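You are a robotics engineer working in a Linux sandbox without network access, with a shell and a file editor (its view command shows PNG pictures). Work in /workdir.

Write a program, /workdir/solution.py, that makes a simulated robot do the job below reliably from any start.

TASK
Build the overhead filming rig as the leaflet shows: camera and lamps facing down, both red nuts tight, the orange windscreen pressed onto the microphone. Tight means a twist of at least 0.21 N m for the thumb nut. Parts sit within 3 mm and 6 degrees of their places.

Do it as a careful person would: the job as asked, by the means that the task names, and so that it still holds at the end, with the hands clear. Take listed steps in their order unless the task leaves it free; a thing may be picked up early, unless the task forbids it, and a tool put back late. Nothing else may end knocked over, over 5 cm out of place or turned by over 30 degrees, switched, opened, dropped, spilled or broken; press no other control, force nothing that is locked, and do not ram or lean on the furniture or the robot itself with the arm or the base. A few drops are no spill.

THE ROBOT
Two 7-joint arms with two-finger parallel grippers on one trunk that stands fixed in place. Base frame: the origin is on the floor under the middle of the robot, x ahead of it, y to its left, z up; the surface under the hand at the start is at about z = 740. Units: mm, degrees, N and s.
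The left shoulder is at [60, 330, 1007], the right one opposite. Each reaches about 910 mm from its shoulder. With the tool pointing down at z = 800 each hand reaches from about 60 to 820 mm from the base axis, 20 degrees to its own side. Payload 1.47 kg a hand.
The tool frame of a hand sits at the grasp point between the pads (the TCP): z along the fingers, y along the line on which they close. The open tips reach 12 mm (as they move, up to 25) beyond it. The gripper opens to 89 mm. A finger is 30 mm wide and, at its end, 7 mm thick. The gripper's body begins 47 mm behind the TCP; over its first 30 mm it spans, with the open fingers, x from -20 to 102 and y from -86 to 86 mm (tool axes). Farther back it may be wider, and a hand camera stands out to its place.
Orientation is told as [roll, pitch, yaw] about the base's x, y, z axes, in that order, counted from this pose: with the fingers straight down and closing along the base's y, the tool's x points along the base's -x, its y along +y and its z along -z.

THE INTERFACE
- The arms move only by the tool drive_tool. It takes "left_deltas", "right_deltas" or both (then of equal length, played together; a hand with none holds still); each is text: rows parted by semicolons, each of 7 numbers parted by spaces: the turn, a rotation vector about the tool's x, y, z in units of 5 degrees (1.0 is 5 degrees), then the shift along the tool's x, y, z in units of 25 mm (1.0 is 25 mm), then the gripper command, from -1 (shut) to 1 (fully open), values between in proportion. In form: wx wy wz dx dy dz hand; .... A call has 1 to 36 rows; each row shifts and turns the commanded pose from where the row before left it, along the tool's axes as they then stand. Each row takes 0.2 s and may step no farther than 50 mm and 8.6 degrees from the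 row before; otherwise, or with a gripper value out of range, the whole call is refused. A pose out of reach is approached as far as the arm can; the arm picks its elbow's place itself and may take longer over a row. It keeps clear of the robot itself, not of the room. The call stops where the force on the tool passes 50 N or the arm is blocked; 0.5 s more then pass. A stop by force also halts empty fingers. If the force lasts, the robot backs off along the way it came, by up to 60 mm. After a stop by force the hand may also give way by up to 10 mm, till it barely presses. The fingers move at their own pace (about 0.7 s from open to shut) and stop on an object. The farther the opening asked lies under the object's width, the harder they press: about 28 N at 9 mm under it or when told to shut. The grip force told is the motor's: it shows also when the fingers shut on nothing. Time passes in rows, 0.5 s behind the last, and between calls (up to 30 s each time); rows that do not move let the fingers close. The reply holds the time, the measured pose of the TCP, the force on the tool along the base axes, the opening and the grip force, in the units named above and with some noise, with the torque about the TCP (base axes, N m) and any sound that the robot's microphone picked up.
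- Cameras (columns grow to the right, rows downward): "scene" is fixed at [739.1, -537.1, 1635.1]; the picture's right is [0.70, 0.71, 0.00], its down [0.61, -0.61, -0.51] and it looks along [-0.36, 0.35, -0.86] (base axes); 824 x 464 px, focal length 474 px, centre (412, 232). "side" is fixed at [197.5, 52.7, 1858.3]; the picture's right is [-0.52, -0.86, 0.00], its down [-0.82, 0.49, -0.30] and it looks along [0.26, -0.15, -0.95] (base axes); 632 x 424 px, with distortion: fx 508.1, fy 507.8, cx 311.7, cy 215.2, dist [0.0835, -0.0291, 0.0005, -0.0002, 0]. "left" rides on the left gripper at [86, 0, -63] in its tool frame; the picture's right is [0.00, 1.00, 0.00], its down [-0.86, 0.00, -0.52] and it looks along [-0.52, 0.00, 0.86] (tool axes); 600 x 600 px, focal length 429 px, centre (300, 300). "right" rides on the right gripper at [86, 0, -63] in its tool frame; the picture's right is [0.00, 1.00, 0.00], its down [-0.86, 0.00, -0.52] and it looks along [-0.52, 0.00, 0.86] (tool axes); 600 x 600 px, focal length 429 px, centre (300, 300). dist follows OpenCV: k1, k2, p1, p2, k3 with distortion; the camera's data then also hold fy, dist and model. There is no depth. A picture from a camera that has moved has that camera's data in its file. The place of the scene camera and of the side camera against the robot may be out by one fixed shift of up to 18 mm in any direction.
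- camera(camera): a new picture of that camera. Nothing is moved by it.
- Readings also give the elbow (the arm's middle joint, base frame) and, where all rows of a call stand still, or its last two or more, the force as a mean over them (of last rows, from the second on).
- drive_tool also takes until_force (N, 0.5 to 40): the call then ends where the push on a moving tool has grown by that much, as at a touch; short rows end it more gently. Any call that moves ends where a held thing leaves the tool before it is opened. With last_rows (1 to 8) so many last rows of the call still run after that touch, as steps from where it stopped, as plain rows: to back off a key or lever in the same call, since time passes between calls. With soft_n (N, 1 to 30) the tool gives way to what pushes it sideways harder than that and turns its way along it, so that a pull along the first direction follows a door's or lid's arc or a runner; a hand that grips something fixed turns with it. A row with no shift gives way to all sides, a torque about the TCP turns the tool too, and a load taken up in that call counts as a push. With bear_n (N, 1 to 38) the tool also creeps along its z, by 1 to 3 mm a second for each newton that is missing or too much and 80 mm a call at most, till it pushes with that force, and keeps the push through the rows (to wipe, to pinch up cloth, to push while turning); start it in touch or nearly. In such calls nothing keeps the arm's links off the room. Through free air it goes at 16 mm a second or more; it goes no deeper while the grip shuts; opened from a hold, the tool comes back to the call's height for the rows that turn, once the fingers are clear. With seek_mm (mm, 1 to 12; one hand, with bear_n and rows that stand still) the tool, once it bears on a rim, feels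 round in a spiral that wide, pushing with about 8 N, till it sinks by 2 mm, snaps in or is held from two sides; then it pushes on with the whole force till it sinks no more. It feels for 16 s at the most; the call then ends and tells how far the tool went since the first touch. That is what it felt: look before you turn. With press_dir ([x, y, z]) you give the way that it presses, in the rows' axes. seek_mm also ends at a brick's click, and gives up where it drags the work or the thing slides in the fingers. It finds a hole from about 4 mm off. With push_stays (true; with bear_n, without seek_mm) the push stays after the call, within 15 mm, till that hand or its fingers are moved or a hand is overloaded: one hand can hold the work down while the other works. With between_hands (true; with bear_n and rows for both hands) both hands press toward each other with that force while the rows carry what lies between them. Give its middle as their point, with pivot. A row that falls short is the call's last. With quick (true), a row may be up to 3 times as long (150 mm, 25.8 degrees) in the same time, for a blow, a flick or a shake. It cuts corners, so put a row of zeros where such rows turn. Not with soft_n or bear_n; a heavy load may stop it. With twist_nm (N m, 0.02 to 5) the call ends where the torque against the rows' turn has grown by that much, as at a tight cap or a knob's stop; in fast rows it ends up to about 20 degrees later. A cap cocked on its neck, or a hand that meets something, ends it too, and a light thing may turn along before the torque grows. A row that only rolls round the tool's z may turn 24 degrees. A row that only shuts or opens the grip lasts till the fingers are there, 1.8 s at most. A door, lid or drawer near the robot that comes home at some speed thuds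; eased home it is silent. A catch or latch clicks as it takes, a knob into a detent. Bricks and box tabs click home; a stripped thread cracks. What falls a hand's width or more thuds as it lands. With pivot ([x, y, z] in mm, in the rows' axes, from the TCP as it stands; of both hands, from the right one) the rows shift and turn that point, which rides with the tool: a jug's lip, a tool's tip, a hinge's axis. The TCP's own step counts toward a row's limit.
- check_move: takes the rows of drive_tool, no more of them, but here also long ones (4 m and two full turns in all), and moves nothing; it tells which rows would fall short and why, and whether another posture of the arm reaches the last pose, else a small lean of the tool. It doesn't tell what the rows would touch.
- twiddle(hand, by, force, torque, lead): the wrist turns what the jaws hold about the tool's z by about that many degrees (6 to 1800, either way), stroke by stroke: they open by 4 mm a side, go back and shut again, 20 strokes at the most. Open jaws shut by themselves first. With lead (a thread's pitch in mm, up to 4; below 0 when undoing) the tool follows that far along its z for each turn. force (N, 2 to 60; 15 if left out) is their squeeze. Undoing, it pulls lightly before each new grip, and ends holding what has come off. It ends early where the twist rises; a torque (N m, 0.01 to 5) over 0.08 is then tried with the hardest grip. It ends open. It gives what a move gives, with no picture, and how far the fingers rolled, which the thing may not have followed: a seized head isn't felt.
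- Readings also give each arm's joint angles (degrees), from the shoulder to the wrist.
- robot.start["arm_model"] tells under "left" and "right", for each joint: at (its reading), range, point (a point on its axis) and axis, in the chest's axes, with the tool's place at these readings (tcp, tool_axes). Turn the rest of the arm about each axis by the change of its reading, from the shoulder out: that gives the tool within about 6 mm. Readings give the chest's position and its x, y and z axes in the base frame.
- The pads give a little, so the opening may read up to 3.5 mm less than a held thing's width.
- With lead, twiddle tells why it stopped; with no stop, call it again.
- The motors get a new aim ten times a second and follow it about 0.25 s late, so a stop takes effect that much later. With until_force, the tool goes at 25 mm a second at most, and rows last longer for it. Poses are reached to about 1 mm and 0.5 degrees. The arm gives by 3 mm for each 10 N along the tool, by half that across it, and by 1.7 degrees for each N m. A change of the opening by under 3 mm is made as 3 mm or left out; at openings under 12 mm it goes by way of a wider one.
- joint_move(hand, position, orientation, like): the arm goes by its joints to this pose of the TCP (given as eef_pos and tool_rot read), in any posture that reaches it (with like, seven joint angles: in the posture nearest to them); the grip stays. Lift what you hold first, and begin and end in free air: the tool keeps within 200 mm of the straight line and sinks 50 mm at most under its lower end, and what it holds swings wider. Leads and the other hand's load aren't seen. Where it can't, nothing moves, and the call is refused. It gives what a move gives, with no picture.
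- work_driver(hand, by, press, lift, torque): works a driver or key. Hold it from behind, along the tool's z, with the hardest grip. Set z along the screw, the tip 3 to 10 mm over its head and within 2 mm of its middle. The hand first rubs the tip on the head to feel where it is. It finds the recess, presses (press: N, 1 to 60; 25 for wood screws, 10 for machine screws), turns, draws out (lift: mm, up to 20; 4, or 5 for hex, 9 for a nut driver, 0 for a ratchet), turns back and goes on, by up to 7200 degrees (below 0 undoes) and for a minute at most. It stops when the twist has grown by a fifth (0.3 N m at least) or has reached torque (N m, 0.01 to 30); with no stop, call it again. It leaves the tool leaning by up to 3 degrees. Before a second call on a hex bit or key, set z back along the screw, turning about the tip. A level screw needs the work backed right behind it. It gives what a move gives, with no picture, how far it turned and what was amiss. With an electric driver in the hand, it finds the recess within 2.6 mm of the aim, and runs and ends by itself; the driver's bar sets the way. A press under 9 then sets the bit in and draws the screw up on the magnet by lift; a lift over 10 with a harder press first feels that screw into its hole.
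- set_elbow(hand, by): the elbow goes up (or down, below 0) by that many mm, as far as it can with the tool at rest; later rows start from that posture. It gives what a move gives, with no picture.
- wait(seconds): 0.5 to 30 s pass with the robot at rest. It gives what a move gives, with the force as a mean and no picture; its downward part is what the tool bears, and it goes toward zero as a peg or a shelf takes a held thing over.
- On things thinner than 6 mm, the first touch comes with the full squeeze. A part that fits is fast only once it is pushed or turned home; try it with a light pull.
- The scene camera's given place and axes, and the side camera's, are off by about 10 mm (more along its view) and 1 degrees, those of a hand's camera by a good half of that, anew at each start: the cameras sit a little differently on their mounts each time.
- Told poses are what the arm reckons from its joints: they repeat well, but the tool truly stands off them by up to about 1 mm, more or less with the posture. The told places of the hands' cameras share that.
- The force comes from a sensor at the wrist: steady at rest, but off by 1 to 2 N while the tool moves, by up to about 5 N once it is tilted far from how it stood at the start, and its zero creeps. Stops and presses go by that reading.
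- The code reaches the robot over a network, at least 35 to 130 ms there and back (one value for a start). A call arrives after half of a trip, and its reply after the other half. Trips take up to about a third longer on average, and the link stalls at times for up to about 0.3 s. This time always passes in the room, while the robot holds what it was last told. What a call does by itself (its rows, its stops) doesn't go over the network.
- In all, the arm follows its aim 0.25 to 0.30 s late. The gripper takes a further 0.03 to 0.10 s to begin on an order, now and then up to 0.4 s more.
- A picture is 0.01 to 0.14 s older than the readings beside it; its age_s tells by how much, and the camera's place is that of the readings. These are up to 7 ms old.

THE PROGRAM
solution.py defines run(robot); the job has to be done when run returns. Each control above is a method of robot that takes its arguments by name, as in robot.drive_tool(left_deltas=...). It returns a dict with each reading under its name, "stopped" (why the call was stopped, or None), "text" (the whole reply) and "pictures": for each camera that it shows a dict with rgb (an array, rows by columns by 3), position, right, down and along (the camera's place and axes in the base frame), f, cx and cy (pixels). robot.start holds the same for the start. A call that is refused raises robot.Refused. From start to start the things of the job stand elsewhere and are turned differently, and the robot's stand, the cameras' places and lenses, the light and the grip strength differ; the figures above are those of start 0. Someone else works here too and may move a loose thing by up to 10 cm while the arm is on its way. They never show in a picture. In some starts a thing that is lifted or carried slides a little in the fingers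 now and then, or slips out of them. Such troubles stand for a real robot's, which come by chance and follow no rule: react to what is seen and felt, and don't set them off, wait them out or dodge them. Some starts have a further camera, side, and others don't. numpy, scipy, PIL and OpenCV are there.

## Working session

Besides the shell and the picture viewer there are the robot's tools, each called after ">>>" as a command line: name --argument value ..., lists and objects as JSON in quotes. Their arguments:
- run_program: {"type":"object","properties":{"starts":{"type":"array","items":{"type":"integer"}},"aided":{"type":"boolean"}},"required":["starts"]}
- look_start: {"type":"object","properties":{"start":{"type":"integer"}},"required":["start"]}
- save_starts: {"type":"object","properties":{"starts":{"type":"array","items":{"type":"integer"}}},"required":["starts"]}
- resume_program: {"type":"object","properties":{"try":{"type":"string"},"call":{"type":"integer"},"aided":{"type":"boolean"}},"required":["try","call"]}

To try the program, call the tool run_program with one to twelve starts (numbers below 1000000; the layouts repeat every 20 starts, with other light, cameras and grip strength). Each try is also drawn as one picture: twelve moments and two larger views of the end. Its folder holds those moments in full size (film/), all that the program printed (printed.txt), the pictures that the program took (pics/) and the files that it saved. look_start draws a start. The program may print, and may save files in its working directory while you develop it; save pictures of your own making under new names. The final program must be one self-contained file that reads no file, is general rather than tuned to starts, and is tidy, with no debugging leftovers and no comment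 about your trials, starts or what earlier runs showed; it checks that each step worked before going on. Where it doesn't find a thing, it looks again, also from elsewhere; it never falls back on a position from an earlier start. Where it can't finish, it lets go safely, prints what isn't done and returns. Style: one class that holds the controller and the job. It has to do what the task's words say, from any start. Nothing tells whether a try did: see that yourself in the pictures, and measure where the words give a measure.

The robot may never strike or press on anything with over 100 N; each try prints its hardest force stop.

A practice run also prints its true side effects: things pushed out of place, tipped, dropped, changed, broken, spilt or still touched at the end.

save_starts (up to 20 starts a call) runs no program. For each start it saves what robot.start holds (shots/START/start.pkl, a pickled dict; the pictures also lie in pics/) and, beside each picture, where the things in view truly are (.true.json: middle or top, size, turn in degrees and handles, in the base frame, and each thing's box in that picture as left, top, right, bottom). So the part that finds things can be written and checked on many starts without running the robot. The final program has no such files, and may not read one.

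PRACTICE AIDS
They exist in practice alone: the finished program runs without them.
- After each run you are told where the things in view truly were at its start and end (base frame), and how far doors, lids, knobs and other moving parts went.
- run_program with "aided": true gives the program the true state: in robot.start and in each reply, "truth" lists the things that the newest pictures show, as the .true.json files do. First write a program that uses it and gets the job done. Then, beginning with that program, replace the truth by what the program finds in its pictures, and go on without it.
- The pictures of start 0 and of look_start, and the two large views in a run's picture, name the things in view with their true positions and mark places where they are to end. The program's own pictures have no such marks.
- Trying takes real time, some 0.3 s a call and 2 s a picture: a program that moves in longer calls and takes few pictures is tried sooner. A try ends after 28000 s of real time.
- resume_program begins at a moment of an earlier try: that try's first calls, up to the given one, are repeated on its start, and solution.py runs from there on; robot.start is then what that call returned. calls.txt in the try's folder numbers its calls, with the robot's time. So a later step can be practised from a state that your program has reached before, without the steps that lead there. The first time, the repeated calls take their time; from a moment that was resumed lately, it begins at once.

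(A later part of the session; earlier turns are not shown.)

```bash
cd /workdir; sed -n 420,850p src/c_job.py
```

```text
        for hand in HANDS:
            self.use(hand)
            for height in (340, 310, 380):
                with contextlib.suppress(Setback):
                    self.calibrate(height)
                    break
                self.plate.pose = self.search_plate()
            else:
                raise Setback(f"the {hand} camera could not be calibrated")
            self.take_stock()

    def lose(self, part):
        self.scene, self.last_seen = self.others(part), middle_of(part)

    def face(self, place):
        """Changes hands if place lies well on the other side, and opens the fingers out of the camera's way."""
        if self.arm.side * place[1] < -80:
            self.use(HANDS[self.arm.side > 0])
        self.set_fingers(OPEN)

    def examine(self, kind, spot, guesses=()):
        """Looks at a spot closely from four sides, and adds the part to the scene if it lies there."""
        self.face(spot)
        reach = 190 + 1.6 * np.linalg.norm(SHAPES[kind].half)
        eyes = [apply(spin(turn), (0.57 * reach, 0, 0.82 * reach)) for turn in (0, 90, 180, 270)]
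        views = self.pictures(spot, [(15 * UP, eye) for eye in eyes])
        part = views and stray_part(kind, views, self.scene, spot, guesses)
        if part:
            self.scene.append(part)
        return bool(part)

    def search(self, kind, home):
        """Looks for a part at its seat, round where it was last seen, then all over the table."""
        seated = [shifted(home, height * UP) for height in np.linspace(0, FITS[kind][0], 4)]
        if np.linalg.norm((home[:3, 3] - self.last_seen)[:2]) < 40 and self.examine(kind, home[:3, 3], seated):
            return True
        places = [np.array([x, y, TABLE]) for x in (420, 700) for y in (-380, -130, 130, 380)]
        places.sort(key=lambda place: np.linalg.norm((place - self.last_seen)[:2]))
        for place in [self.last_seen] + places:
            self.face(place)
            views = self.look_around(place)
            if not views:
                continue
            for tray in self.scene:
                if tray.kind.endswith("tray"):
                    self.track(tray, views)
            leads = [(thing.pose[:3, 3], [thing.pose]) for thing in self.upright(kind, views, place)][:1]
            if kind != "bridge":
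                leads += [(spot, []) for spot in stray_spots(SHAPES[kind], views, self.scene, place, 3)]
            if any(self.examine(kind, *lead) for lead in leads):
                return True
        return False

    # ------------------------------------------------------------ choosing holds

    def effort(self, arm, part, places, grasp, lift=0.0):
        """For poses of a part, how hard an arm finds it to hold it there and to rise: infinite if it cannot."""
        tools, lift = np.array(places) @ grasp.pose, max(lift, headroom(part.shape, places[0], grasp))
        slant = np.abs(tools[:, 2, 1])
        cost = postures(arm, tools)[1] + postures(arm, shifted(tools, lift * UP))[1]
        cost += np.where(slant < 0.5, 8 * slant, np.inf)
        for height, wanted in ((3, 4), (lift / 2, 12), (lift, 15)):
            fit = np.isfinite(cost)
            if fit.any():
                gap = self.clearance(arm, shifted(tools[fit], height * UP), grasp.opening, ignored=part)
                cost[fit] += np.where(gap < 2, np.inf, np.maximum(1 - gap / wanted, 0) ** 2)
        return cost

    def handiest(self, part, place, grasp, lift=0.0):
        """Of the poses that leave a part as it is at place, the one that suits the working arm best."""
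        places = alike(part.shape, place)
        return places[self.effort(self.arm, part, places, grasp, lift).argmin()]

    def plan(self, part, home):
        """The hand and the hold with which the part can be both taken and fitted, or None."""
        least, best = np.inf, None
        for tilt in (0, 8, 16, 23, 30, 37, 44):
            for arm, grip in itertools.product(self.arms.values(), GRIPS[part.kind]):
                grasp = hold(*grip, tilt)
                cost = tilt / 25 + (part.kind not in STOCK[arm.hand]) + 0.3 * GRIPS[part.kind].index(grip)
                for place, lift in ((part.pose, 0), (home, FITS[part.kind][0] + 25)):
                    if cost < least:
                        cost += self.effort(arm, part, alike(part.shape, place), grasp, lift).min()
                if part.kind == "nut" and cost < least:
                    cost += 40 / len(self.stroke(arm, part, home, grasp))
                if cost < least:
                    least, best = cost, Record(hand=arm.hand, grasp=grasp)
        return best

    def free_places(self, part, attitude):
        """Poses of the part, resting in this attitude and facing any way, on the barest spots of trays and plate."""
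        model, others = part.shape, self.others(part)
        plane = ground(table_plane(TABLE + 60), others)
        bare = room((plane + 4 * UP).reshape(-1, 3), others).reshape(plane.shape[:2]) > 3.5
        bare &= np.abs(plane[..., 2] - TABLE - 10) < 9.5
        space = 3 * cv2.distanceTransform(bare.astype(np.uint8), cv2.DIST_L2, 5)
        places = []
        while len(places) < 200 and space.max() > 28:
            spot = plane[np.unravel_index(space.argmax(), space.shape)]
            space[np.linalg.norm(plane - spot, axis=2) < 60] = 0
            places += [resting(model, spin(yaw) @ attitude, spot) for yaw in range(0, 360, 20)]
        return [place for place in places if room(apply(place, model.surface) + 4 * UP, others).min() > 3]

    def plan_move(self, part, attitude, onward):
        """A hand, a hold and a free place that bring a part into this attitude, ready for the onward hold."""
        places = self.free_places(part, attitude)
        if not places or not onward:
            return None
        later = np.min([self.effort(arm, part, places, onward) for arm in self.arms.values()], 0)
        least, best = np.inf, None
        for turn, tilt in itertools.product(range(0, 360, 90), np.arange(-180, 180, 7.5)):
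            grasp = pinch(part, turn, tilt, attitude, self.others(part))
            for arm in self.arms.values() if grasp else ():
                cost = later + grasp.cost + self.effort(arm, part, alike(part.shape, part.pose), grasp).min()
                if cost.min() < least:
                    cost[cost < least] += self.effort(arm, part, np.array(places)[cost < least], grasp)
                if cost.min() < least:
                    least, best = cost.min(), Record(hand=arm.hand, grasp=grasp, place=places[cost.argmin()])
        return best

    def plan_righting(self, part):
        """The move that stands a part on a free place, or else lays it down so that the next move can."""
        model, upright = part.shape, np.eye(4)
        part.pose = spun_towards(model, part.pose, np.degrees(np.arctan2(-part.pose[2, 1], -part.pose[2, 0])))
        move = self.plan_move(part, upright, hold(*GRIPS[part.kind][0], 0))
        for turn in range(0, 360, 90) if model.period == 180 else (0,):
            lying = pose(rpy=(0, 90, 0)) @ spin(-turn)
            move = move or self.plan_move(part, lying, pinch(make(part.kind, lying), turn, -30, upright))
        if not move:
            self.lose(part)
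            raise Setback(f"no hand can take the {part.kind} where it lies")
        return move

    # ------------------------------------------------------------ handling parts

    def grip(self, part, grasp):
        """Comes down round a part, after a close look at it, and shuts the fingers."""
        part.pose = self.handiest(part, part.pose, grasp)
        lift = headroom(part.shape, part.pose, grasp)
        self.set_fingers(grasp.opening)
        self.travel(shifted(part.pose @ grasp.pose, lift * UP))
        if not self.track(part, [self.look()]):
            self.lose(part)
            raise Setback(f"the {part.kind} is no longer where it was")
        goal = part.pose @ grasp.pose
        self.move(shifted(goal, (lift - 10) * UP))
        met = self.move(shifted(goal, 6 * UP), 5.0, until_force=8)
        if not met:
            self.align(goal)
            self.set_fingers(0)
        if met or abs(self.sensed("gripper_width") - grasp.width) > 3.5:
            self.set_fingers(max(grasp.opening, self.sensed("gripper_width") + 5))
            self.rise(lift)
            self.lose(part)
            raise Setback(f"the fingers missed the {part.kind}")
        part.in_hand = part.as_taken = inverse(grasp.pose)
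        self.held, part.grasp, part.origin = part, Record(**vars(grasp)), part.pose

    def pick(self, part, grasp):
        self.grip(part, grasp)
        clear = middle_of(part)[2] + 40
        self.rise(40)
        self.check_hold(self.look())
        if middle_of(part)[2] < clear - 4:
            self.rise(clear - middle_of(part)[2])

    def check_hold(self, view):
        """Measures how the part sits between the fingers."""
        part = self.held
        part.pose = held_pose(part.kind, view.tool @ part.as_taken, view.tool @ part.in_hand, view, self.others(part))
        part.in_hand = inverse(view.tool) @ part.pose
        part.grasp.pose = inverse(part.in_hand)

    def release(self):
        part, self.held = self.held, None
        part.pose = self.tool() @ part.in_hand
        self.set_fingers(part.grasp.opening)
        self.rise(headroom(part.shape, part.pose, part.grasp))

    def lower(self, depth):
        """Lowers the held part till it touches, and lets go."""
        self.move(shifted(self.arm.aim, -depth * UP), 2.0, until_force=5)
        self.release()

    def put(self, place):
        """Sets the held part down at place."""
        part = self.held
        self.travel(shifted(place @ part.grasp.pose, 45 * UP))
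        self.check_hold(self.look())
        self.move(shifted(place @ part.grasp.pose, 35 * UP))
        self.align(shifted(place @ part.grasp.pose, 4 * UP))
        self.lower(14)

    def right(self, part):
        """Moves a part that no hand can fit as it lies, and looks how it has come to rest."""
        move = self.plan_righting(part)
        self.use(move.hand)
        self.pick(part, move.grasp)
        self.put(move.place)
        self.lose(part)
        self.examine(part.kind, ground(self.last_seen[None], self.scene)[0], [part.pose])

    def recover(self):
        """After a setback: puts back what the fingers still hold, or notes it as lost and frees them."""
        part, self.held = self.held, None
        self.call("wait", seconds=1.0)
        self.arm.aim, width = self.tool(), self.sensed("gripper_width")
        if part and width > 5:
            self.held, part.grasp.width, part.grasp.opening = part, width, width + 12
            self.check_hold(self.look())
            self.put(part.origin)
            self.lose(part)
        elif self.arm.opening == 0:
            self.set_fingers(width + 12)
            self.rise(45, until_force=15)
            if part:
                part.pose = shifted(self.tool() @ part.in_hand, -45 * UP)
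                self.lose(part)

    # ------------------------------------------------------------ fitting parts

    def bring(self, seat):
        """Carries the held part over its seat, measures both, and gives the part's pose when home."""
        part, lift = self.held, FITS[self.held.kind][0] + 28
        turn = inverse(seat_pose(seat)) @ self.handiest(part, seat_pose(seat), part.grasp, lift)
        home = seat_pose(seat) @ turn @ part.grasp.pose
        self.travel(shifted(home, lift * UP - 25 * unit(home[:3, 0] * [1, 1, 0])))
        view = self.look()
        self.check_hold(view)
        if not self.track(self.plate, [view]):
            self.relocate(self.plate, self.search_plate())
            raise Setback("the plate is no longer where it was")
        for base in seat.bases:
            if base is not self.plate:
                self.track(base, [view])
        return seat_pose(seat) @ turn

    def shortfall(self, goal):
        """How far the held part stands above where it should stop."""
        return (self.tool() @ self.held.in_hand)[2, 3] - goal[2, 3] - THREAD * (self.held.kind == "nut")

    def insert(self, seat):
        """Puts the held part into its seat, feeling round for it if it lands on the rim."""
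        part = self.held
        depth, push = FITS[part.kind]
        entered = 2 if part.kind == "nut" else depth - 7
        for reach in (4, 6, 8):
            goal = self.bring(seat)
            home = goal @ part.grasp.pose
            self.align(shifted(home, (depth + 3) * UP))
            self.move(shifted(home, -12 * UP), 3.0, until_force=push, soft_n=3)
            if not -4 < self.shortfall(goal) <= 2:
                self.check_hold(self.look())
            if self.shortfall(goal) > min(entered, 4):
                self.drive([self.arm.aim] * 8, bear_n=max(push, 9), seek_mm=reach, press_dir=(-home[2, :3]).tolist())
            if -9 < self.shortfall(goal) <= entered:
                return
            self.rise(depth + 28 - self.shortfall(goal), soft_n=5)
        raise Setback(f"the {part.kind} does not go into its seat")

    def stroke(self, arm, nut, place, grasp):
        """The run of clockwise turns round a nut, in degrees, that the arm passes with ease."""
        turns = np.arange(0, 360, 8)
        tools = [place @ spin(-turn) @ grasp.pose for turn in turns]
        easy = (postures(arm, tools)[1] < 1.2) & (self.clearance(arm, tools, grasp.width + 10, ignored=nut) > 1)
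        runs = itertools.groupby(zip(np.r_[turns - 360, turns], np.tile(easy, 2)), key=lambda entry: entry[1])
        runs = [[turn for turn, _ in run] for good, run in runs if good]
        return max(runs, key=lambda run: (0 in run, len(run)), default=[0])

    def resting_twist(self):
        twists = []
        for _ in range(3):
            self.call("wait", seconds=0.5)
            twists.append(self.sensed("ft_torque")[2])
        return np.mean(twists)

    def wring(self, path, opening):
        """Turns the gripped nut on in small steps, lets go, and gives the twist that it bore at least twice."""
        idle, twists = self.resting_twist(), []
        for tool in path:
            self.drive([tool] * 3)
            twists.append(self.sensed("ft_torque")[2] - idle)
            if len(twists) >= 4 and not 0.1 < sorted(twists)[-2] < TWIST_AIM:
                break
        self.set_fingers(opening)
        drift = np.linspace(0, self.resting_twist() - idle, len(twists))
        return sorted(twists - drift)[-2]

    def tighten(self, seat):
        """Screws the held nut down stroke by stroke, until two slow turns in a row show it tight."""
        nut, self.held = self.held, None
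        place, floor = self.tool() @ nut.in_hand, seat_pose(seat)[2, 3]
        nut.pose, grasp = pose(place[:3, 3], (0, 0, heading(place))), hold(*GRIPS["nut"][0], nut.grasp.tilt)
        turns = np.array(self.stroke(self.arm, nut, nut.pose, grasp))
        pace, snug, opening = 8 if grasp.tilt else 24, 0.15 + grasp.tilt / 500, grasp.width + 10

        def at(turn):
            return nut.pose @ spin(-turn) @ grasp.pose

        about_stud = [nut.pose @ spin(-turn) @ inverse(nut.pose) for turn in turns[turns > 0]]
        resists = self.drive([turn @ self.arm.aim for turn in about_stud], twist_nm=snug)
        turned, proofs = turns[0], 0
        for _ in range(int(9000 / max(np.ptp(turns), 90))):
            self.set_fingers(opening)
            now = wrap(-heading(inverse(nut.pose) @ self.arm.aim @ inverse(grasp.pose)) - turns.mean()) + turns.mean()
            turned += now - turns[0]
            nut.pose[2, 3] = max(place[2, 3] - PITCH * turned / 360, floor)
            back = np.linspace(now, turns[0], int(abs(now - turns[0]) / pace) + 2)
            self.drive(straight(self.arm.aim, at(now), 20.0) + [at(turn) for turn in back[1:]])
            if np.linalg.norm((self.tool() - self.arm.aim)[:3, 3]) > 1.0:
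                self.arm.aim = self.tool()
                self.move(at(turns[0]))
            self.set_fingers(0)
            if abs(self.sensed("gripper_width") - grasp.width) > 3.5:
                raise Setback("the fingers missed the nut on its stud")
            if resists:
                resists = self.wring([at(turns[0] + step) for step in range(2, 38, 2)], opening) > TWIST_LEAST
                proofs = proofs + 1 if resists else 0
            else:
                resists = self.drive([at(turn) for turn in np.arange(turns[0], turns[-1] + 1, pace)[1:]], twist_nm=snug)
            if proofs == 2:
                nut.in_hand, nut.grasp, self.held = inverse(grasp.pose), grasp, nut
                return
        raise Setback("the nut does not get tight")

    def height_in_seat(self, part, seat):
        """Looks how far a released part stands above its seat."""
        view, others, home = self.look(), self.others(part), seat_pose(seat)
        home = spun_towards(part.shape, home, heading(inverse(home) @ part.pose))
        trials = [make(part.kind, shifted(home, height * UP)) for height in (0, 2, 5, 9)]
        spread = np.array([0.6, 0.6, 2, 0.5, 0.5, 1 if part.shape.period else 0])
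        for trial in trials:
            settle(trial, [view], others, spread, home)
            refine(trial, [view], others, spread, home)
        scores = [support(trial, [view], others) - 0.02 * rank for rank, trial in enumerate(trials)]
        if max(scores) < 0.7 * part.shape.proof:
            self.lose(part)
            raise Setback(f"the {part.kind} did not stay in its seat")
        part.pose = trials[np.argmax(scores)].pose
        return part.pose[2, 3] - home[2, 3]

    def advance(self, part, seat):
        """Rights a part, or fits it, or presses it home if it is in its seat already; True once it is home."""
        home, (depth, push) = seat_pose(seat), FITS[part.kind]
        *aside, above = (part.pose - home)[:3, 3]
        seated = np.hypot(*aside) < 4 and abs(above) < depth - 2 and apart(part.shape, home, part.pose) < 10
        plan = self.plan(part, home)
        if not plan and seated:
            raise Setback(f"no hand reaches the {part.kind} in its seat")
        if not plan:
            self.right(part)
            return False
        self.use(plan.hand)
        if seated:
            self.grip(part, plan.grasp)
            self.move(shifted(self.arm.aim, -(depth + 6) * UP), 3.0, until_force=push + 6, soft_n=3)
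            seat.presses += 1
        else:
            self.pick(part, plan.grasp)
            self.insert(seat)
        if part.kind == "nut":
            self.tighten(seat)
        self.release()
        return self.height_in_seat(part, seat) < (4.0 if part.kind == "nut" else 2.0) + 0.7 * seat.presses

    def fit(self, kind, bases, offset):
        """Fits a part of this kind at an offset on its bases, whatever befalls it on the way."""
        seat, upset, reasons = Record(bases=bases, offset=offset, presses=0), False, []
        for _ in range(14):
            try:
                if upset:
                    self.recover()
                    upset = False
                if kind in self.missing(PARTS) and not self.search(kind, seat_pose(seat)):
                    break
                loose = [thing for thing in self.scene if thing.kind == kind and thing.base is None]
                part = min(loose, key=lambda thing: np.linalg.norm((thing.pose - seat_pose(seat))[:3, 3]))
                if self.advance(part, seat):
                    part.base = bases[0]
                    return part
            except (Setback, self.robot.Refused) as setback:
                upset = True
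                reasons.append(str(setback))
                if reasons.count(reasons[-1]) == 5:
                    raise
                print(f"Trying again, as {setback}.")
        raise Setback(f"the {kind} could not be {'found' if kind in self.missing(PARTS) else 'fitted'}")

    def far_first(self, base, offsets):
        return sorted(offsets, key=lambda offset: -apply(base.pose, offset)[0])

    def build(self):
        plate = self.plate
        microphone = self.fit("microphone", [plate], (100, -70, 0))
        self.fit("recorder", [plate], (-95, -70, 0))
        self.fit("windscreen", [microphone], (0, 0, 63))
        posts = [self.fit("post", [plate], at) for at in self.far_first(plate, [(125, 25, 0), (-125, 25, 0)])]
        bridge = self.fit("bridge", posts, (0, 0, 160))
        for at in self.far_first(bridge, [(125, 0, 8), (-125, 0, 8)]):
            self.fit("nut", [bridge], at)
        diffusers = [self.fit("diffuser", [bridge], at) for at in self.far_first(bridge, [(70, 0, -8), (-70, 0, -8)])]
        for diffuser in diffusers:
            self.fit("lamp", [diffuser], (0, 0, 9))
        camera = self.fit("camera", [bridge], (0, 0, -4))
        self.fit("battery", [camera], (0, 0, 30))

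    def withdraw(self):
        """Sets down whatever is still held and takes the hand out of the way."""
        for step in (self.recover, lambda: self.held and self.lower(self.arm.aim[2, 3] - TABLE), self.park):
            with contextlib.suppress(Setback, self.robot.Refused):
                step()

    def work(self):
        try:
            self.survey()
            self.build()
            print("The rig is built.")
        except (Setback, self.robot.Refused) as setback:
            done = [thing.kind for thing in self.scene if thing.base]
            left = [f"{count - done.count(kind)} x {kind}" for kind, count in PARTS.items() if count > done.count(kind)]
            print(f"Stopped, as {setback}. Not fitted: {', '.join(left)}.")
        finally:
            self.withdraw()


def run(robot):
    RigBuilder(robot).work()
```

```bash
cd /workdir; cat src/b_vision.py
```

```text
# ---------------------------------------------------------------- vision

def project(view, points):
    local = apply(inverse(view.camera), points)
    return local[..., :2] / np.maximum(local[..., 2:], 1.0) * view.focal + view.centre


def lookup(image, pixels):
    rows = pixels.reshape(-1, pixels.shape[-2], 2).astype(np.float32)
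    return cv2.remap(image, rows, None, cv2.INTER_LINEAR).reshape(*pixels.shape[:-1], -1)


def normals(view, points, tangents):
    """The pixels of edge points, and the directions across the edge there."""
    pixels = project(view, points)
    return pixels, unit(project(view, points + tangents) - pixels)[..., ::-1] * [-1, 1]


def doubled(directions):
    x, y = directions[..., 0], directions[..., 1]
    return np.stack([x * x - y * y, 2 * x * y], -1)


def edge_field(image):
    """Per pixel, a vector of length 0 to 1 at twice the angle of the colour gradient."""
    slopes = np.stack([cv2.Sobel(image, cv2.CV_32F, *order, scale=0.125) for order in ((1, 0), (0, 1))], -1)
    field = doubled(slopes).mean(2)
    energy = np.linalg.norm(field, axis=2, keepdims=True)
    return field / (energy + 6 + 6 * np.median(energy[energy > 0]))


def in_sight(view, points, scene):
    """Which points the view shows, with the scene's things and the fingers in the way."""
    clear = (np.abs(project(view, points) - view.centre) < view.centre - 5).all(1)
    blockers = [(thing.shape.solids, thing.pose, -0.3) for thing in scene]
    for solids, place, swell in blockers + [(finger_solids(view.width), view.tool, 1.2)]:
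        local = inverse(place)
        clear[clear] = ~hidden(solids, apply(local, view.camera[:3, 3]), apply(local, points[clear]), swell)
    return clear


def seen_edges(view, thing, scene):
    """The thing's visible edges in its own frame; a last column marks printed stripes."""
    edges = outline(thing.shape, apply(inverse(thing.pose), view.camera[:3, 3]))
    edges = np.c_[np.vstack([edges, thing.shape.stripes]), np.repeat([0, 1], [len(edges), len(thing.shape.stripes)])]
    return edges[in_sight(view, apply(thing.pose, edges[:, :3]), scene + [thing])]


def edge_offsets(view, pixels, across, stripe, reach):
    """How far across each pixel the nearest edge lies, and how strong it is."""
    ticks = np.arange(-np.ceil(reach) - 3.5, np.ceil(reach) + 3.6, 0.5)
    samples = pixels[:, None] + ticks[:, None] * across[:, None]
    along = across[:, None, ::-1] * [1, -1]
    profile = np.mean([lookup(view.image, samples + k * along) for k in (-1.5, 0, 1.5)], 0)
    step = np.linalg.norm(profile[:, 7:-5] - profile[:, 5:-7], axis=2) / np.sqrt(3)
    ridge = (profile[:, 6:-6] - (profile[:, :-12] + profile[:, 12:]) / 2).mean(2)
    response, ticks = np.maximum(np.where(stripe[:, None], ridge, step), 0), ticks[7:-7]
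    before, here, after = response[:, :-2], response[:, 1:-1], response[:, 2:]
    merit = ((here >= before) & (here > after)) * np.sqrt(here) * np.exp(-(ticks / reach) ** 2)
    best = np.arange(len(pixels)), merit.argmax(1)
    bend = np.minimum(before[best] - 2 * here[best] + after[best], -1e-6)
    return ticks[best[1]] + 0.25 * (before[best] - after[best]) / bend, here[best] * (merit.max(1) > 0)


def measure(view, thing, edges, reach):
    points = apply(thing.pose, edges[:, :3])
    pixels, across = normals(view, points, edges[:, 3:6] @ thing.pose[:3, :3].T)
    offsets, strength = edge_offsets(view, pixels, across, edges[:, 6] > 0, reach)
    return points, across, np.where(strength > 0, offsets, 0), strength ** 2 / (strength ** 2 + 9.0)


def refine(thing, views, scene, spread, frame, reaches=(3, 2, 1.5, 1.5)):
    """Fits the thing's pose to the edges; spread is how far it may be off along and about frame's axes."""
    start, total, axes = thing.pose, np.zeros(6), frame[:3, :3]
    stiffness = np.diag(1 / np.maximum(spread, 1e-3) ** 2)
    visible = [(view, seen_edges(view, thing, scene)) for view in views]
    for reach in reaches:
        matrix, vector = stiffness.copy(), -stiffness @ total
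        for view, edges in visible:
            if len(edges):
                points, across, offsets, weight = measure(view, thing, edges, reach)
                pixels = project(view, points)
                slope = np.stack([((project(view, points + a) - pixels) * across).sum(1) for a in axes.T], 1)
                rows = np.c_[slope, np.radians(np.cross(apply(inverse(frame), points), slope))]
                weight = weight * (1 + 8 * edges[:, 6]) / (1 + (3 * offsets / reach) ** 2) / 4
                matrix += rows.T @ (rows * weight[:, None])
                vector += rows.T @ (offsets * weight)
        total += np.linalg.solve(matrix, vector)
        thing.pose = nudged(start, total, frame)


def settle(thing, views, scene, spread, frame):
    """Brings a rough pose near enough for refine, by sampling poses on ever sharper edge fields."""
    random = np.random.default_rng(0)
    start, mean, scatter = thing.pose, np.zeros(6), np.diag(np.square(spread))
    for blur in (5, 5, 3, 3, 3, 1.5, 1.5, 1.5):
        steps = random.multivariate_normal(mean, scatter, 240)
        turns = Rotation.from_rotvec(steps[:, 3:], degrees=True).as_matrix().transpose(0, 2, 1)
        merit = -0.002 * ((steps / np.maximum(spread, 1e-3)) ** 2).sum(1)
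        local = inverse(frame) @ start
        for view in views:
            edges = seen_edges(view, thing, scene)
            edges = edges[::len(edges) // 150 + 1]
            if len(edges) > 5:
                points = apply(frame, apply(local, edges[:, :3]) @ turns + steps[:, None, :3])
                tangents = edges[:, 3:6] @ local[:3, :3].T @ turns @ frame[:3, :3].T
                pixels, across = normals(view, points, tangents)
                field = cv2.GaussianBlur(view.field, (0, 0), blur)
                merit += (lookup(field, pixels) * doubled(across)).sum(2).mean(1) / len(views)
        elite = steps[np.argsort(-merit)[:24]]
        mean, scatter = elite.mean(0), 0.85 * np.cov(elite.T) + 0.15 * scatter
        thing.pose = nudged(start, mean, frame)


def shares(view, points):
    """For each point, one over the number of those that fall on the same spot of the picture."""
    local = apply(inverse(view.camera), points)
    rays = local[:, :2] / local[:, 2:]
    return 1 / KDTree(rays).query_ball_point(rays, 1.2 / np.abs(local[:, 2]), return_length=True)


def evidence(thing, views, scene):
    """How many of the thing's visible edge points the pictures confirm, and of how many."""
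    confirmed, count = 0.0, 0.0
    for view in views:
        edges = seen_edges(view, thing, scene)
        if len(edges):
            points, across, offsets, weight = measure(view, thing, edges, 2.0)
            aligned = (unit(lookup(view.field, project(view, points) + offsets[:, None] * across))
                       * doubled(across)).sum(1) > 0.7
            share = shares(view, points)
            confirmed += share @ (weight * (np.abs(offsets) < 1.2) * (aligned | (edges[:, 6] > 0)))
            count += share.sum()
    return confirmed, count


def support(thing, views, scene):
    confirmed, count = evidence(thing, views, scene)
    return confirmed / (count + 10)


def candidates(model, views, height, centre, radius, count):
    """Upright poses, the base at height, whose plan outline best matches the pictures."""
    scale = 2.0
    ticks = np.arange(-radius - 200, radius + 200, scale)
    plane = np.stack(np.meshgrid(ticks + centre[0], ticks + centre[1], [height + model.plan[0, 2]]), -1)[:, :, 0]
    field = np.mean([edge_field(lookup(cv2.GaussianBlur(view.image, (0, 0), 1.0), project(view, plane)))
                     for view in views], 0)
    field = cv2.GaussianBlur(field, (0, 0), 1.0)
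    extent = np.hypot(*model.plan[:, :2].T).max()
    size = int(extent / scale) + 2
    turns = np.arange(0, min(model.period, 180) or 1, min(12, 300 / extent))
    scores = []
    for turn in turns:
        spin = pose(rpy=(0, 0, turn))[:2, :2]
        cells = np.round(model.plan[:, :2] @ spin.T / scale).astype(int) + size
        template = np.zeros((2 * size + 1, 2 * size + 1, 2), np.float32)
        template[cells[:, 1], cells[:, 0]] = -doubled(model.plan[:, 3:5] @ spin.T)
        scores.append(cv2.matchTemplate(field, template, cv2.TM_CCORR))
    plane, best, which = plane[size:-size, size:-size], np.max(scores, 0), np.argmax(scores, 0)
    best *= cv2.blur(tinted(views, plane, model).astype(np.float32), (17, 17)) > 0.15
    best[np.abs(plane[..., :2] - centre[:2]).max(2) > radius] = -np.inf
    poses = []
    for _ in range(count):
        peak = np.unravel_index(best.argmax(), best.shape)
        poses.append(pose((*plane[peak][:2], height), (0, 0, turns[which[peak]])))
        best[np.linalg.norm(plane - plane[peak], axis=2) < 12] = -np.inf
    half_turn = pose((*2 * model.plan[:, :2].mean(0), 0), (0, 0, 180))
    return poses + ([place @ half_turn for place in poses] if model.period == 360 else [])


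def unexplained(view, scene):
    """The view with the known things and the fingers wiped from its edge field."""
    clouds = [apply(thing.pose, thing.shape.details) for thing in scene]
    pixels = project(view, np.vstack([apply(view.tool, skin(finger_solids(view.width), 2.0)), *clouds]))
    columns, rows = pixels[(np.abs(pixels - view.centre) < view.centre).all(1)].round().astype(int).T
    known = np.zeros(view.field.shape[:2], np.uint8)
    known[rows, columns] = 1
    known = cv2.dilate(known, cv2.getStructuringElement(cv2.MORPH_ELLIPSE, (11, 11)))
    return Record(**{**vars(view), "field": view.field * (1 - known[..., None])})


def stray_spots(model, views, scene, centre, count):
    """Places, the likeliest first, where something of the shape's colour rests that the scene lacks."""
    plane = ground(np.vstack([table_plane(TABLE + 60), table_plane(TABLE + 400)]), scene)
    middles, corners, sightings = plane + 12 * UP, 0.0, 0.5
    for view in views:
        field = unexplained(view, scene).field
        strength = np.linalg.norm(field, axis=2, keepdims=True)
        field = lookup(cv2.GaussianBlur(np.dstack([field, strength]) * strength, (0, 0), 10), project(view, middles))
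        visible = in_sight(view, middles.reshape(-1, 3), scene).reshape(plane.shape[:2])
        corners = corners + visible * np.sqrt(np.maximum(field[..., 2] - np.linalg.norm(field[..., :2], axis=2), 0))
        sightings = sightings + visible
    merit = corners / sightings * np.minimum(cv2.blur(tinted(views, middles, model).astype(np.float32), (7, 7)), 0.3)
    merit /= 1 + (np.linalg.norm((plane - centre)[..., :2], axis=2) / 300) ** 2
    slabs = np.vstack([apply(thing.pose, thing.shape.surface) for thing in scene if thing.kind in SLABS])[:, :2]
    merit *= ((plane[..., :2] > slabs.min(0) - (15, 150)) & (plane[..., :2] < slabs.max(0) + (200, 150))).all(2)
    spots = []
    while len(spots) < count and merit.max() > 0:
        spots.append(plane[np.unravel_index(merit.argmax(), merit.shape)])
        merit[np.linalg.norm(plane - spots[-1], axis=2) < 40] = 0
    return spots


def attitudes(model):
    """Turns that show a shape from all sides, the more closely spaced the longer it is."""
    rings = 2 * int(np.clip(model.half.max() / 6, 6, 14))
    angles = [(yaw, tilt, turn) for tilt in np.linspace(0, 180, rings + 1)
              for yaw in np.linspace(0, 360, max(round(2 * rings * np.sin(np.radians(tilt))), 1), endpoint=False)
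              for turn in np.arange(0, model.period or 1, 15 if model.period > 90 else 30)]
    turns = np.tile(np.eye(4), (len(angles), 1, 1))
    turns[:, :3, :3] = Rotation.from_euler("ZYZ", angles, degrees=True).as_matrix()
    return turns


def rough_attitudes(kind, view, spot, count):
    """Unlike poses in which a part that rests near spot best matches the edges in a picture."""
    model, eye = SHAPES[kind], view.camera[:3, 3]
    extent, scale = np.linalg.norm(model.half), view.focal / np.linalg.norm(eye - spot - 15 * UP)
    cell = scale * (0.8 + extent / 60)
    size, reach = int(1.4 * extent * scale / cell), int((20 + 0.9 * extent) * scale / cell)
    ticks = np.arange(-size - reach, size + reach + 1) * cell
    middle = project(view, spot + 15 * UP)
    field = lookup(cv2.GaussianBlur(view.field, (0, 0), 1.2 * cell), middle + np.stack(np.meshgrid(ticks, ticks), -1))
    found = []
    for turn in attitudes(model):
        place = resting(model, turn, spot)
        local_eye, centre = apply(inverse(place), eye), apply(place, model.middle)
        edges = np.vstack([outline(model, local_eye), model.stripes])
        edges = edges[~hidden(model.solids, local_eye, edges[:, :3], -0.3)]
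        pixels, across = normals(view, apply(place, edges[:, :3]), edges[:, 3:] @ turn[:3, :3].T)
        cells = np.clip(np.round((pixels - project(view, centre)) / cell).astype(int) + size, 0, 2 * size)
        template = np.zeros((2 * size + 1, 2 * size + 1, 2), np.float32)
        template[cells[:, 1], cells[:, 0]] = doubled(across)
        _, score, _, peak = cv2.minMaxLoc(cv2.matchTemplate(field, template, cv2.TM_CCORR))
        ray = view.camera[:3, :3] @ np.r_[(middle + (np.array(peak) - reach) * cell - view.centre) / view.focal, 1]
        place = shifted(place, eye + ray * (centre - eye)[2] / ray[2] - centre)
        found.append((score / np.linalg.norm(template), place))
    poses = []
    for _, place in sorted(found, key=lambda entry: -entry[0]):
        if len(poses) < count and all(apart(model, place, other) > 25 for other in poses):
            poses.append(place)
    return poses


def apart(model, first, second):
    """The angle between two attitudes of a shape, leaving out the turns that make no difference."""
    change = inverse(first) @ second
    return max(lean(change), abs(wrap(heading(change), model.period)) if model.period else 0)


def fitted(kind, place, views, scene, spread):
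    """A thing of this kind, fitted to the pictures from a rough pose."""
    thing = make(kind, place)
    settle(thing, views, scene, spread, place @ pose(thing.shape.middle))
    refine(thing, views, scene, np.minimum(spread, 3), thing.pose @ pose(thing.shape.middle))
    return thing


def believable(thing, views, scene):
    """Whether the thing has its colour and leaves the known things their room."""
    known = [other for other in scene if other.kind in SHAPES]
    return (np.mean(room(apply(thing.pose, thing.shape.surface), known) < -2.5) < 0.15
            and np.mean(room(upper_side(thing) - 3 * UP, known) < -1) < 0.3 and has_its_colour(thing, views, scene))


def stray_part(kind, views, scene, spot, guesses=()):
    """The part that best explains the pictures round spot, in whatever attitude; None if none does."""
    model = SHAPES[kind]
    spread = np.repeat([3.0, min(7.0, 250 / model.half.max())], 3)
    wiped = [unexplained(view, scene) for view in views]

    def best_of(places):
        trials = [fitted(kind, place, views, scene, spread) for place in places]
        trials = [trial for trial in trials if believable(trial, views, scene)]
        return max(trials, key=lambda trial: np.dot(evidence(trial, wiped, scene), (1, -0.25)), default=None)

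    clear = [view for view in wiped if in_sight(view, np.array([spot + 15 * UP]), scene)[0]]
    clear.sort(key=lambda view: np.linalg.norm(project(view, spot) - view.centre))
    rough = [place for view in clear[:2] if kind not in SLABS for place in rough_attitudes(kind, view, spot, 6)]
    part = best_of([*guesses, *rough])
    if part and not model.period and support(part, views, scene) < 0.5:
        lying = [pose(middle_of(part), (0, 90, yaw)) @ pose(-model.middle) for yaw in range(0, 180, 20)]
        part = best_of([part.pose, *lying])
    if not part:
        return None
    flips = [(1, (0, 0, 0))] + [(share, (180, 0, 0)) for share in (0.6, 1, 1.4)]
    flips += [(1, (0, pitch, 0)) for pitch in (-90, 90) if model.period == 180]
    part = best_of([part.pose @ pose(share * model.middle, rpy) @ pose(-share * model.middle) for share, rpy in flips])
    if part and lean(part.pose) < 20:
        standing = fitted(kind, pose(part.pose[:3, 3], (0, 0, heading(part.pose))), views, scene, STANDING)
        part = standing if support(standing, views, scene) > support(part, views, scene) - 0.05 else part
    score = support(part, views, scene) if part else 0
    likely = score > (0.5 if kind == "post" else 0.42) and support(part, wiped, scene) > 0.2
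    return part if likely or score > 0.7 else None


def tints(view, points):
    """Colours at points: the logs of red and blue over green, and of green over the plate's."""
    colour = np.log((lookup(view.image, project(view, points)) + 1) / view.grey)
    return np.stack([colour[..., 0] - colour[..., 1], colour[..., 2] - colour[..., 1], colour[..., 1]], -1)


def tinted(views, plane, model):
    return np.any([np.linalg.norm(tints(view, plane)[..., :2] - model.tint, axis=2) < 0.3 for view in views], 0)


def has_its_colour(thing, views, scene):
    model, points = thing.shape, upper_side(thing)
    visible = [(view, points[in_sight(view, points, scene + [thing])]) for view in views]
    seen = [tints(view, spots) for view, spots in visible if len(spots)]
    if not seen:
        return False
    seen = np.vstack(seen)
    middling, bright = np.quantile(seen[:, 2], (0.5, 0.8))
    miss = np.linalg.norm(np.median(seen[:, :2], 0) - model.tint)
    lit_right = lean(thing.pose) > 120 or (bright > model.light[0] and middling < model.light[1])
    return lit_right and miss < 0.3 + 0.08 * np.linalg.norm(model.tint)


def patches(mask, plane, least):
    """The points of the plane in each connected patch of the mask, largest first."""
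    _, labels, stats, _ = cv2.connectedComponentsWithStats(mask.astype(np.uint8))
    areas = stats[1:, cv2.CC_STAT_AREA]
    return [plane[labels == 1 + k] for k in np.argsort(-areas) if areas[k] >= least]


def table_plane(height):
    return np.stack(np.meshgrid(np.arange(150, 950, 3.0), np.arange(-700, 750, 3.0), [height]), -1)[:, :, 0]


def bridge_poses(views):
    """Rough poses of the bridge, which may lean on a rim, from the blue in the pictures."""
    plane = table_plane(TABLE + 22)
    poses = []
    for patch in patches(tinted(views, plane, SHAPES["bridge"]), plane, 400)[:2]:
        middle, size, turn = cv2.minAreaRect(patch[:, :2].astype(np.float32))
        poses += [pose((*middle, TABLE + 12), (roll, 0, turn + 90 * (size[1] > size[0]))) for roll in (0, -25, 25)]
    return poses


def leaflet(views, scene):
    """The leaflet's leaning face as an obstacle, from where its white foot meets the table."""
    plane = table_plane(TABLE)
    colours = [(tints(view, plane), (np.abs(project(view, plane) - view.centre) < 290).all(2)) for view in views]
    white = [(np.linalg.norm(tint[..., :2], axis=2) < 0.25) & (tint[..., 2] > 0.6) for tint, _ in colours]
    mask = np.any(white, 0) & np.all([w | ~inside for w, (_, inside) in zip(white, colours)], 0)
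    mask &= (plane[..., 0] > 560) & (plane[..., 1] < 150)
    mask &= room(plane.reshape(-1, 3), scene).reshape(mask.shape) > 12
    for patch in patches(mask, plane, 500)[:1]:
        corners = cv2.convexHull(patch[:, :2].astype(np.float32))[:, 0]
        sides = np.roll(corners, -1, 0) - corners
        foot = sides[:, 1].argmin()
        place = pose((*corners[foot], TABLE), (0, 0, np.degrees(np.arctan2(sides[foot, 0], -sides[foot, 1]))))
        local = apply(inverse(place), patch)
        span = local[local[:, 0] < 60, 1]
        face = box(10, np.ptp(span) / 2 + 30, 0, 350, x=10, y=(span.min() + span.max()) / 2)
        return [Record(kind="leaflet", shape=shape([face], 360, 0), pose=place @ pose(rpy=(0, 25, 0)), base=None)]
    return []


def sighting(view, place, edges, reach):
    """Clear edge points of something that stands at place: their model points, pixels and normals."""
    points, across, offsets, weight = measure(view, Record(pose=place), edges, reach)
    pixels = project(view, points) + offsets[:, None] * across
    clear = (weight > 0.8) & (np.abs(pixels - view.centre) < view.centre - 8).all(1)
    return Record(view=view, points=edges[clear, :3], pixels=pixels[clear], across=across[clear])


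def mount_by_fingers(views, mount):
    """The shift of the camera on the tool by which the fingers' edges fall on those in the pictures."""
    edges, ticks = finger_edges(views[0].width), np.arange(-10, 10.1, 0.8)
    shifts = np.stack(np.meshgrid(ticks, ticks, ticks), -1).reshape(-1, 1, 3)
    field = cv2.GaussianBlur(np.mean([view.field for view in views], 0), (0, 0), 2.5)
    lens = Record(camera=mount, focal=views[0].focal, centre=views[0].centre)
    pixels, across = normals(lens, edges[:, :3] - shifts, edges[:, 3:])
    return shifted(mount, shifts[(lookup(field, pixels) * doubled(across)).sum((1, 2)).argmax(), 0])


def hand_eye(stripes, fingers, mount, plate):
    """The camera's pose on the tool and the plate's pose that explain all sightings."""
    def solution(x):
        return mount @ pose(x[:3], x[3:6]), pose(plate[:3, 3] + x[6:9], (0, 0, heading(plate) + x[9]))

    def errors(x):
        camera, place = solution(x)
        misses = [x[:3] / 10, x[3:6], [(place[2, 3] - TABLE - 16) * 0.7]]
        for sight, frame in [(s, place) for s in stripes] + [(s, s.view.tool) for s in fingers]:
            view = Record(camera=sight.view.tool @ camera, focal=sight.view.focal, centre=sight.view.centre)
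            misses.append(((project(view, apply(frame, sight.points)) - sight.pixels) * sight.across).sum(1))
        return np.concatenate(misses)

    fit = least_squares(errors, least_squares(errors, np.zeros(10)).x, loss="soft_l1", f_scale=0.7)
    return (*solution(fit.x), np.median(np.abs(fit.fun)))


def held_pose(kind, taken, latest, view, scene):
    """Where a part sits between the fingers, which may have slid or swung since it was taken or last seen."""
    pads = view.tool @ pose((0, 0, finger_reach(view.width) - 8))
    fingertips = apply(view.tool, skin(finger_solids(view.width)[::3], 3.0))
    starts = [(latest, 0, 0.0)] + [(latest, slide, 5.0) for slide in (-5, 0, 5, 10, 15)]
    starts += [(taken, slide, 0.5) for slide in (-6, -3, 0, 3, 6, 9, 12, *range(16, 50, 4))]
    trials = []
    for place, slide, swing in starts:
        trial = make(kind, shifted(place, -slide * UP))
        if abs(room(fingertips, [trial]).min()) < 3.5:
            if swing:
                settle(trial, [view], scene, np.array([1.3 + swing / 4, 0.3, 1.5, 0.3, swing, 0.3]), pads)
            refine(trial, [view], scene, [1, 0.4, 1, 0.4, 0.7 + swing / 6, 0.4], pads)
            trials.append(trial)

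    def merit(trial):
        changes = [inverse(pads) @ trial.pose @ inverse(place) @ pads for place in (taken, latest)]
        moved = min(np.linalg.norm(change[:3, 3]) + np.degrees(Rotation.from_matrix(change[:3, :3]).magnitude())
                    for change in changes)
        return support(trial, [view], scene) - 0.012 * min(moved, 18)

    return max(trials, key=merit).pose if trials else latest
```

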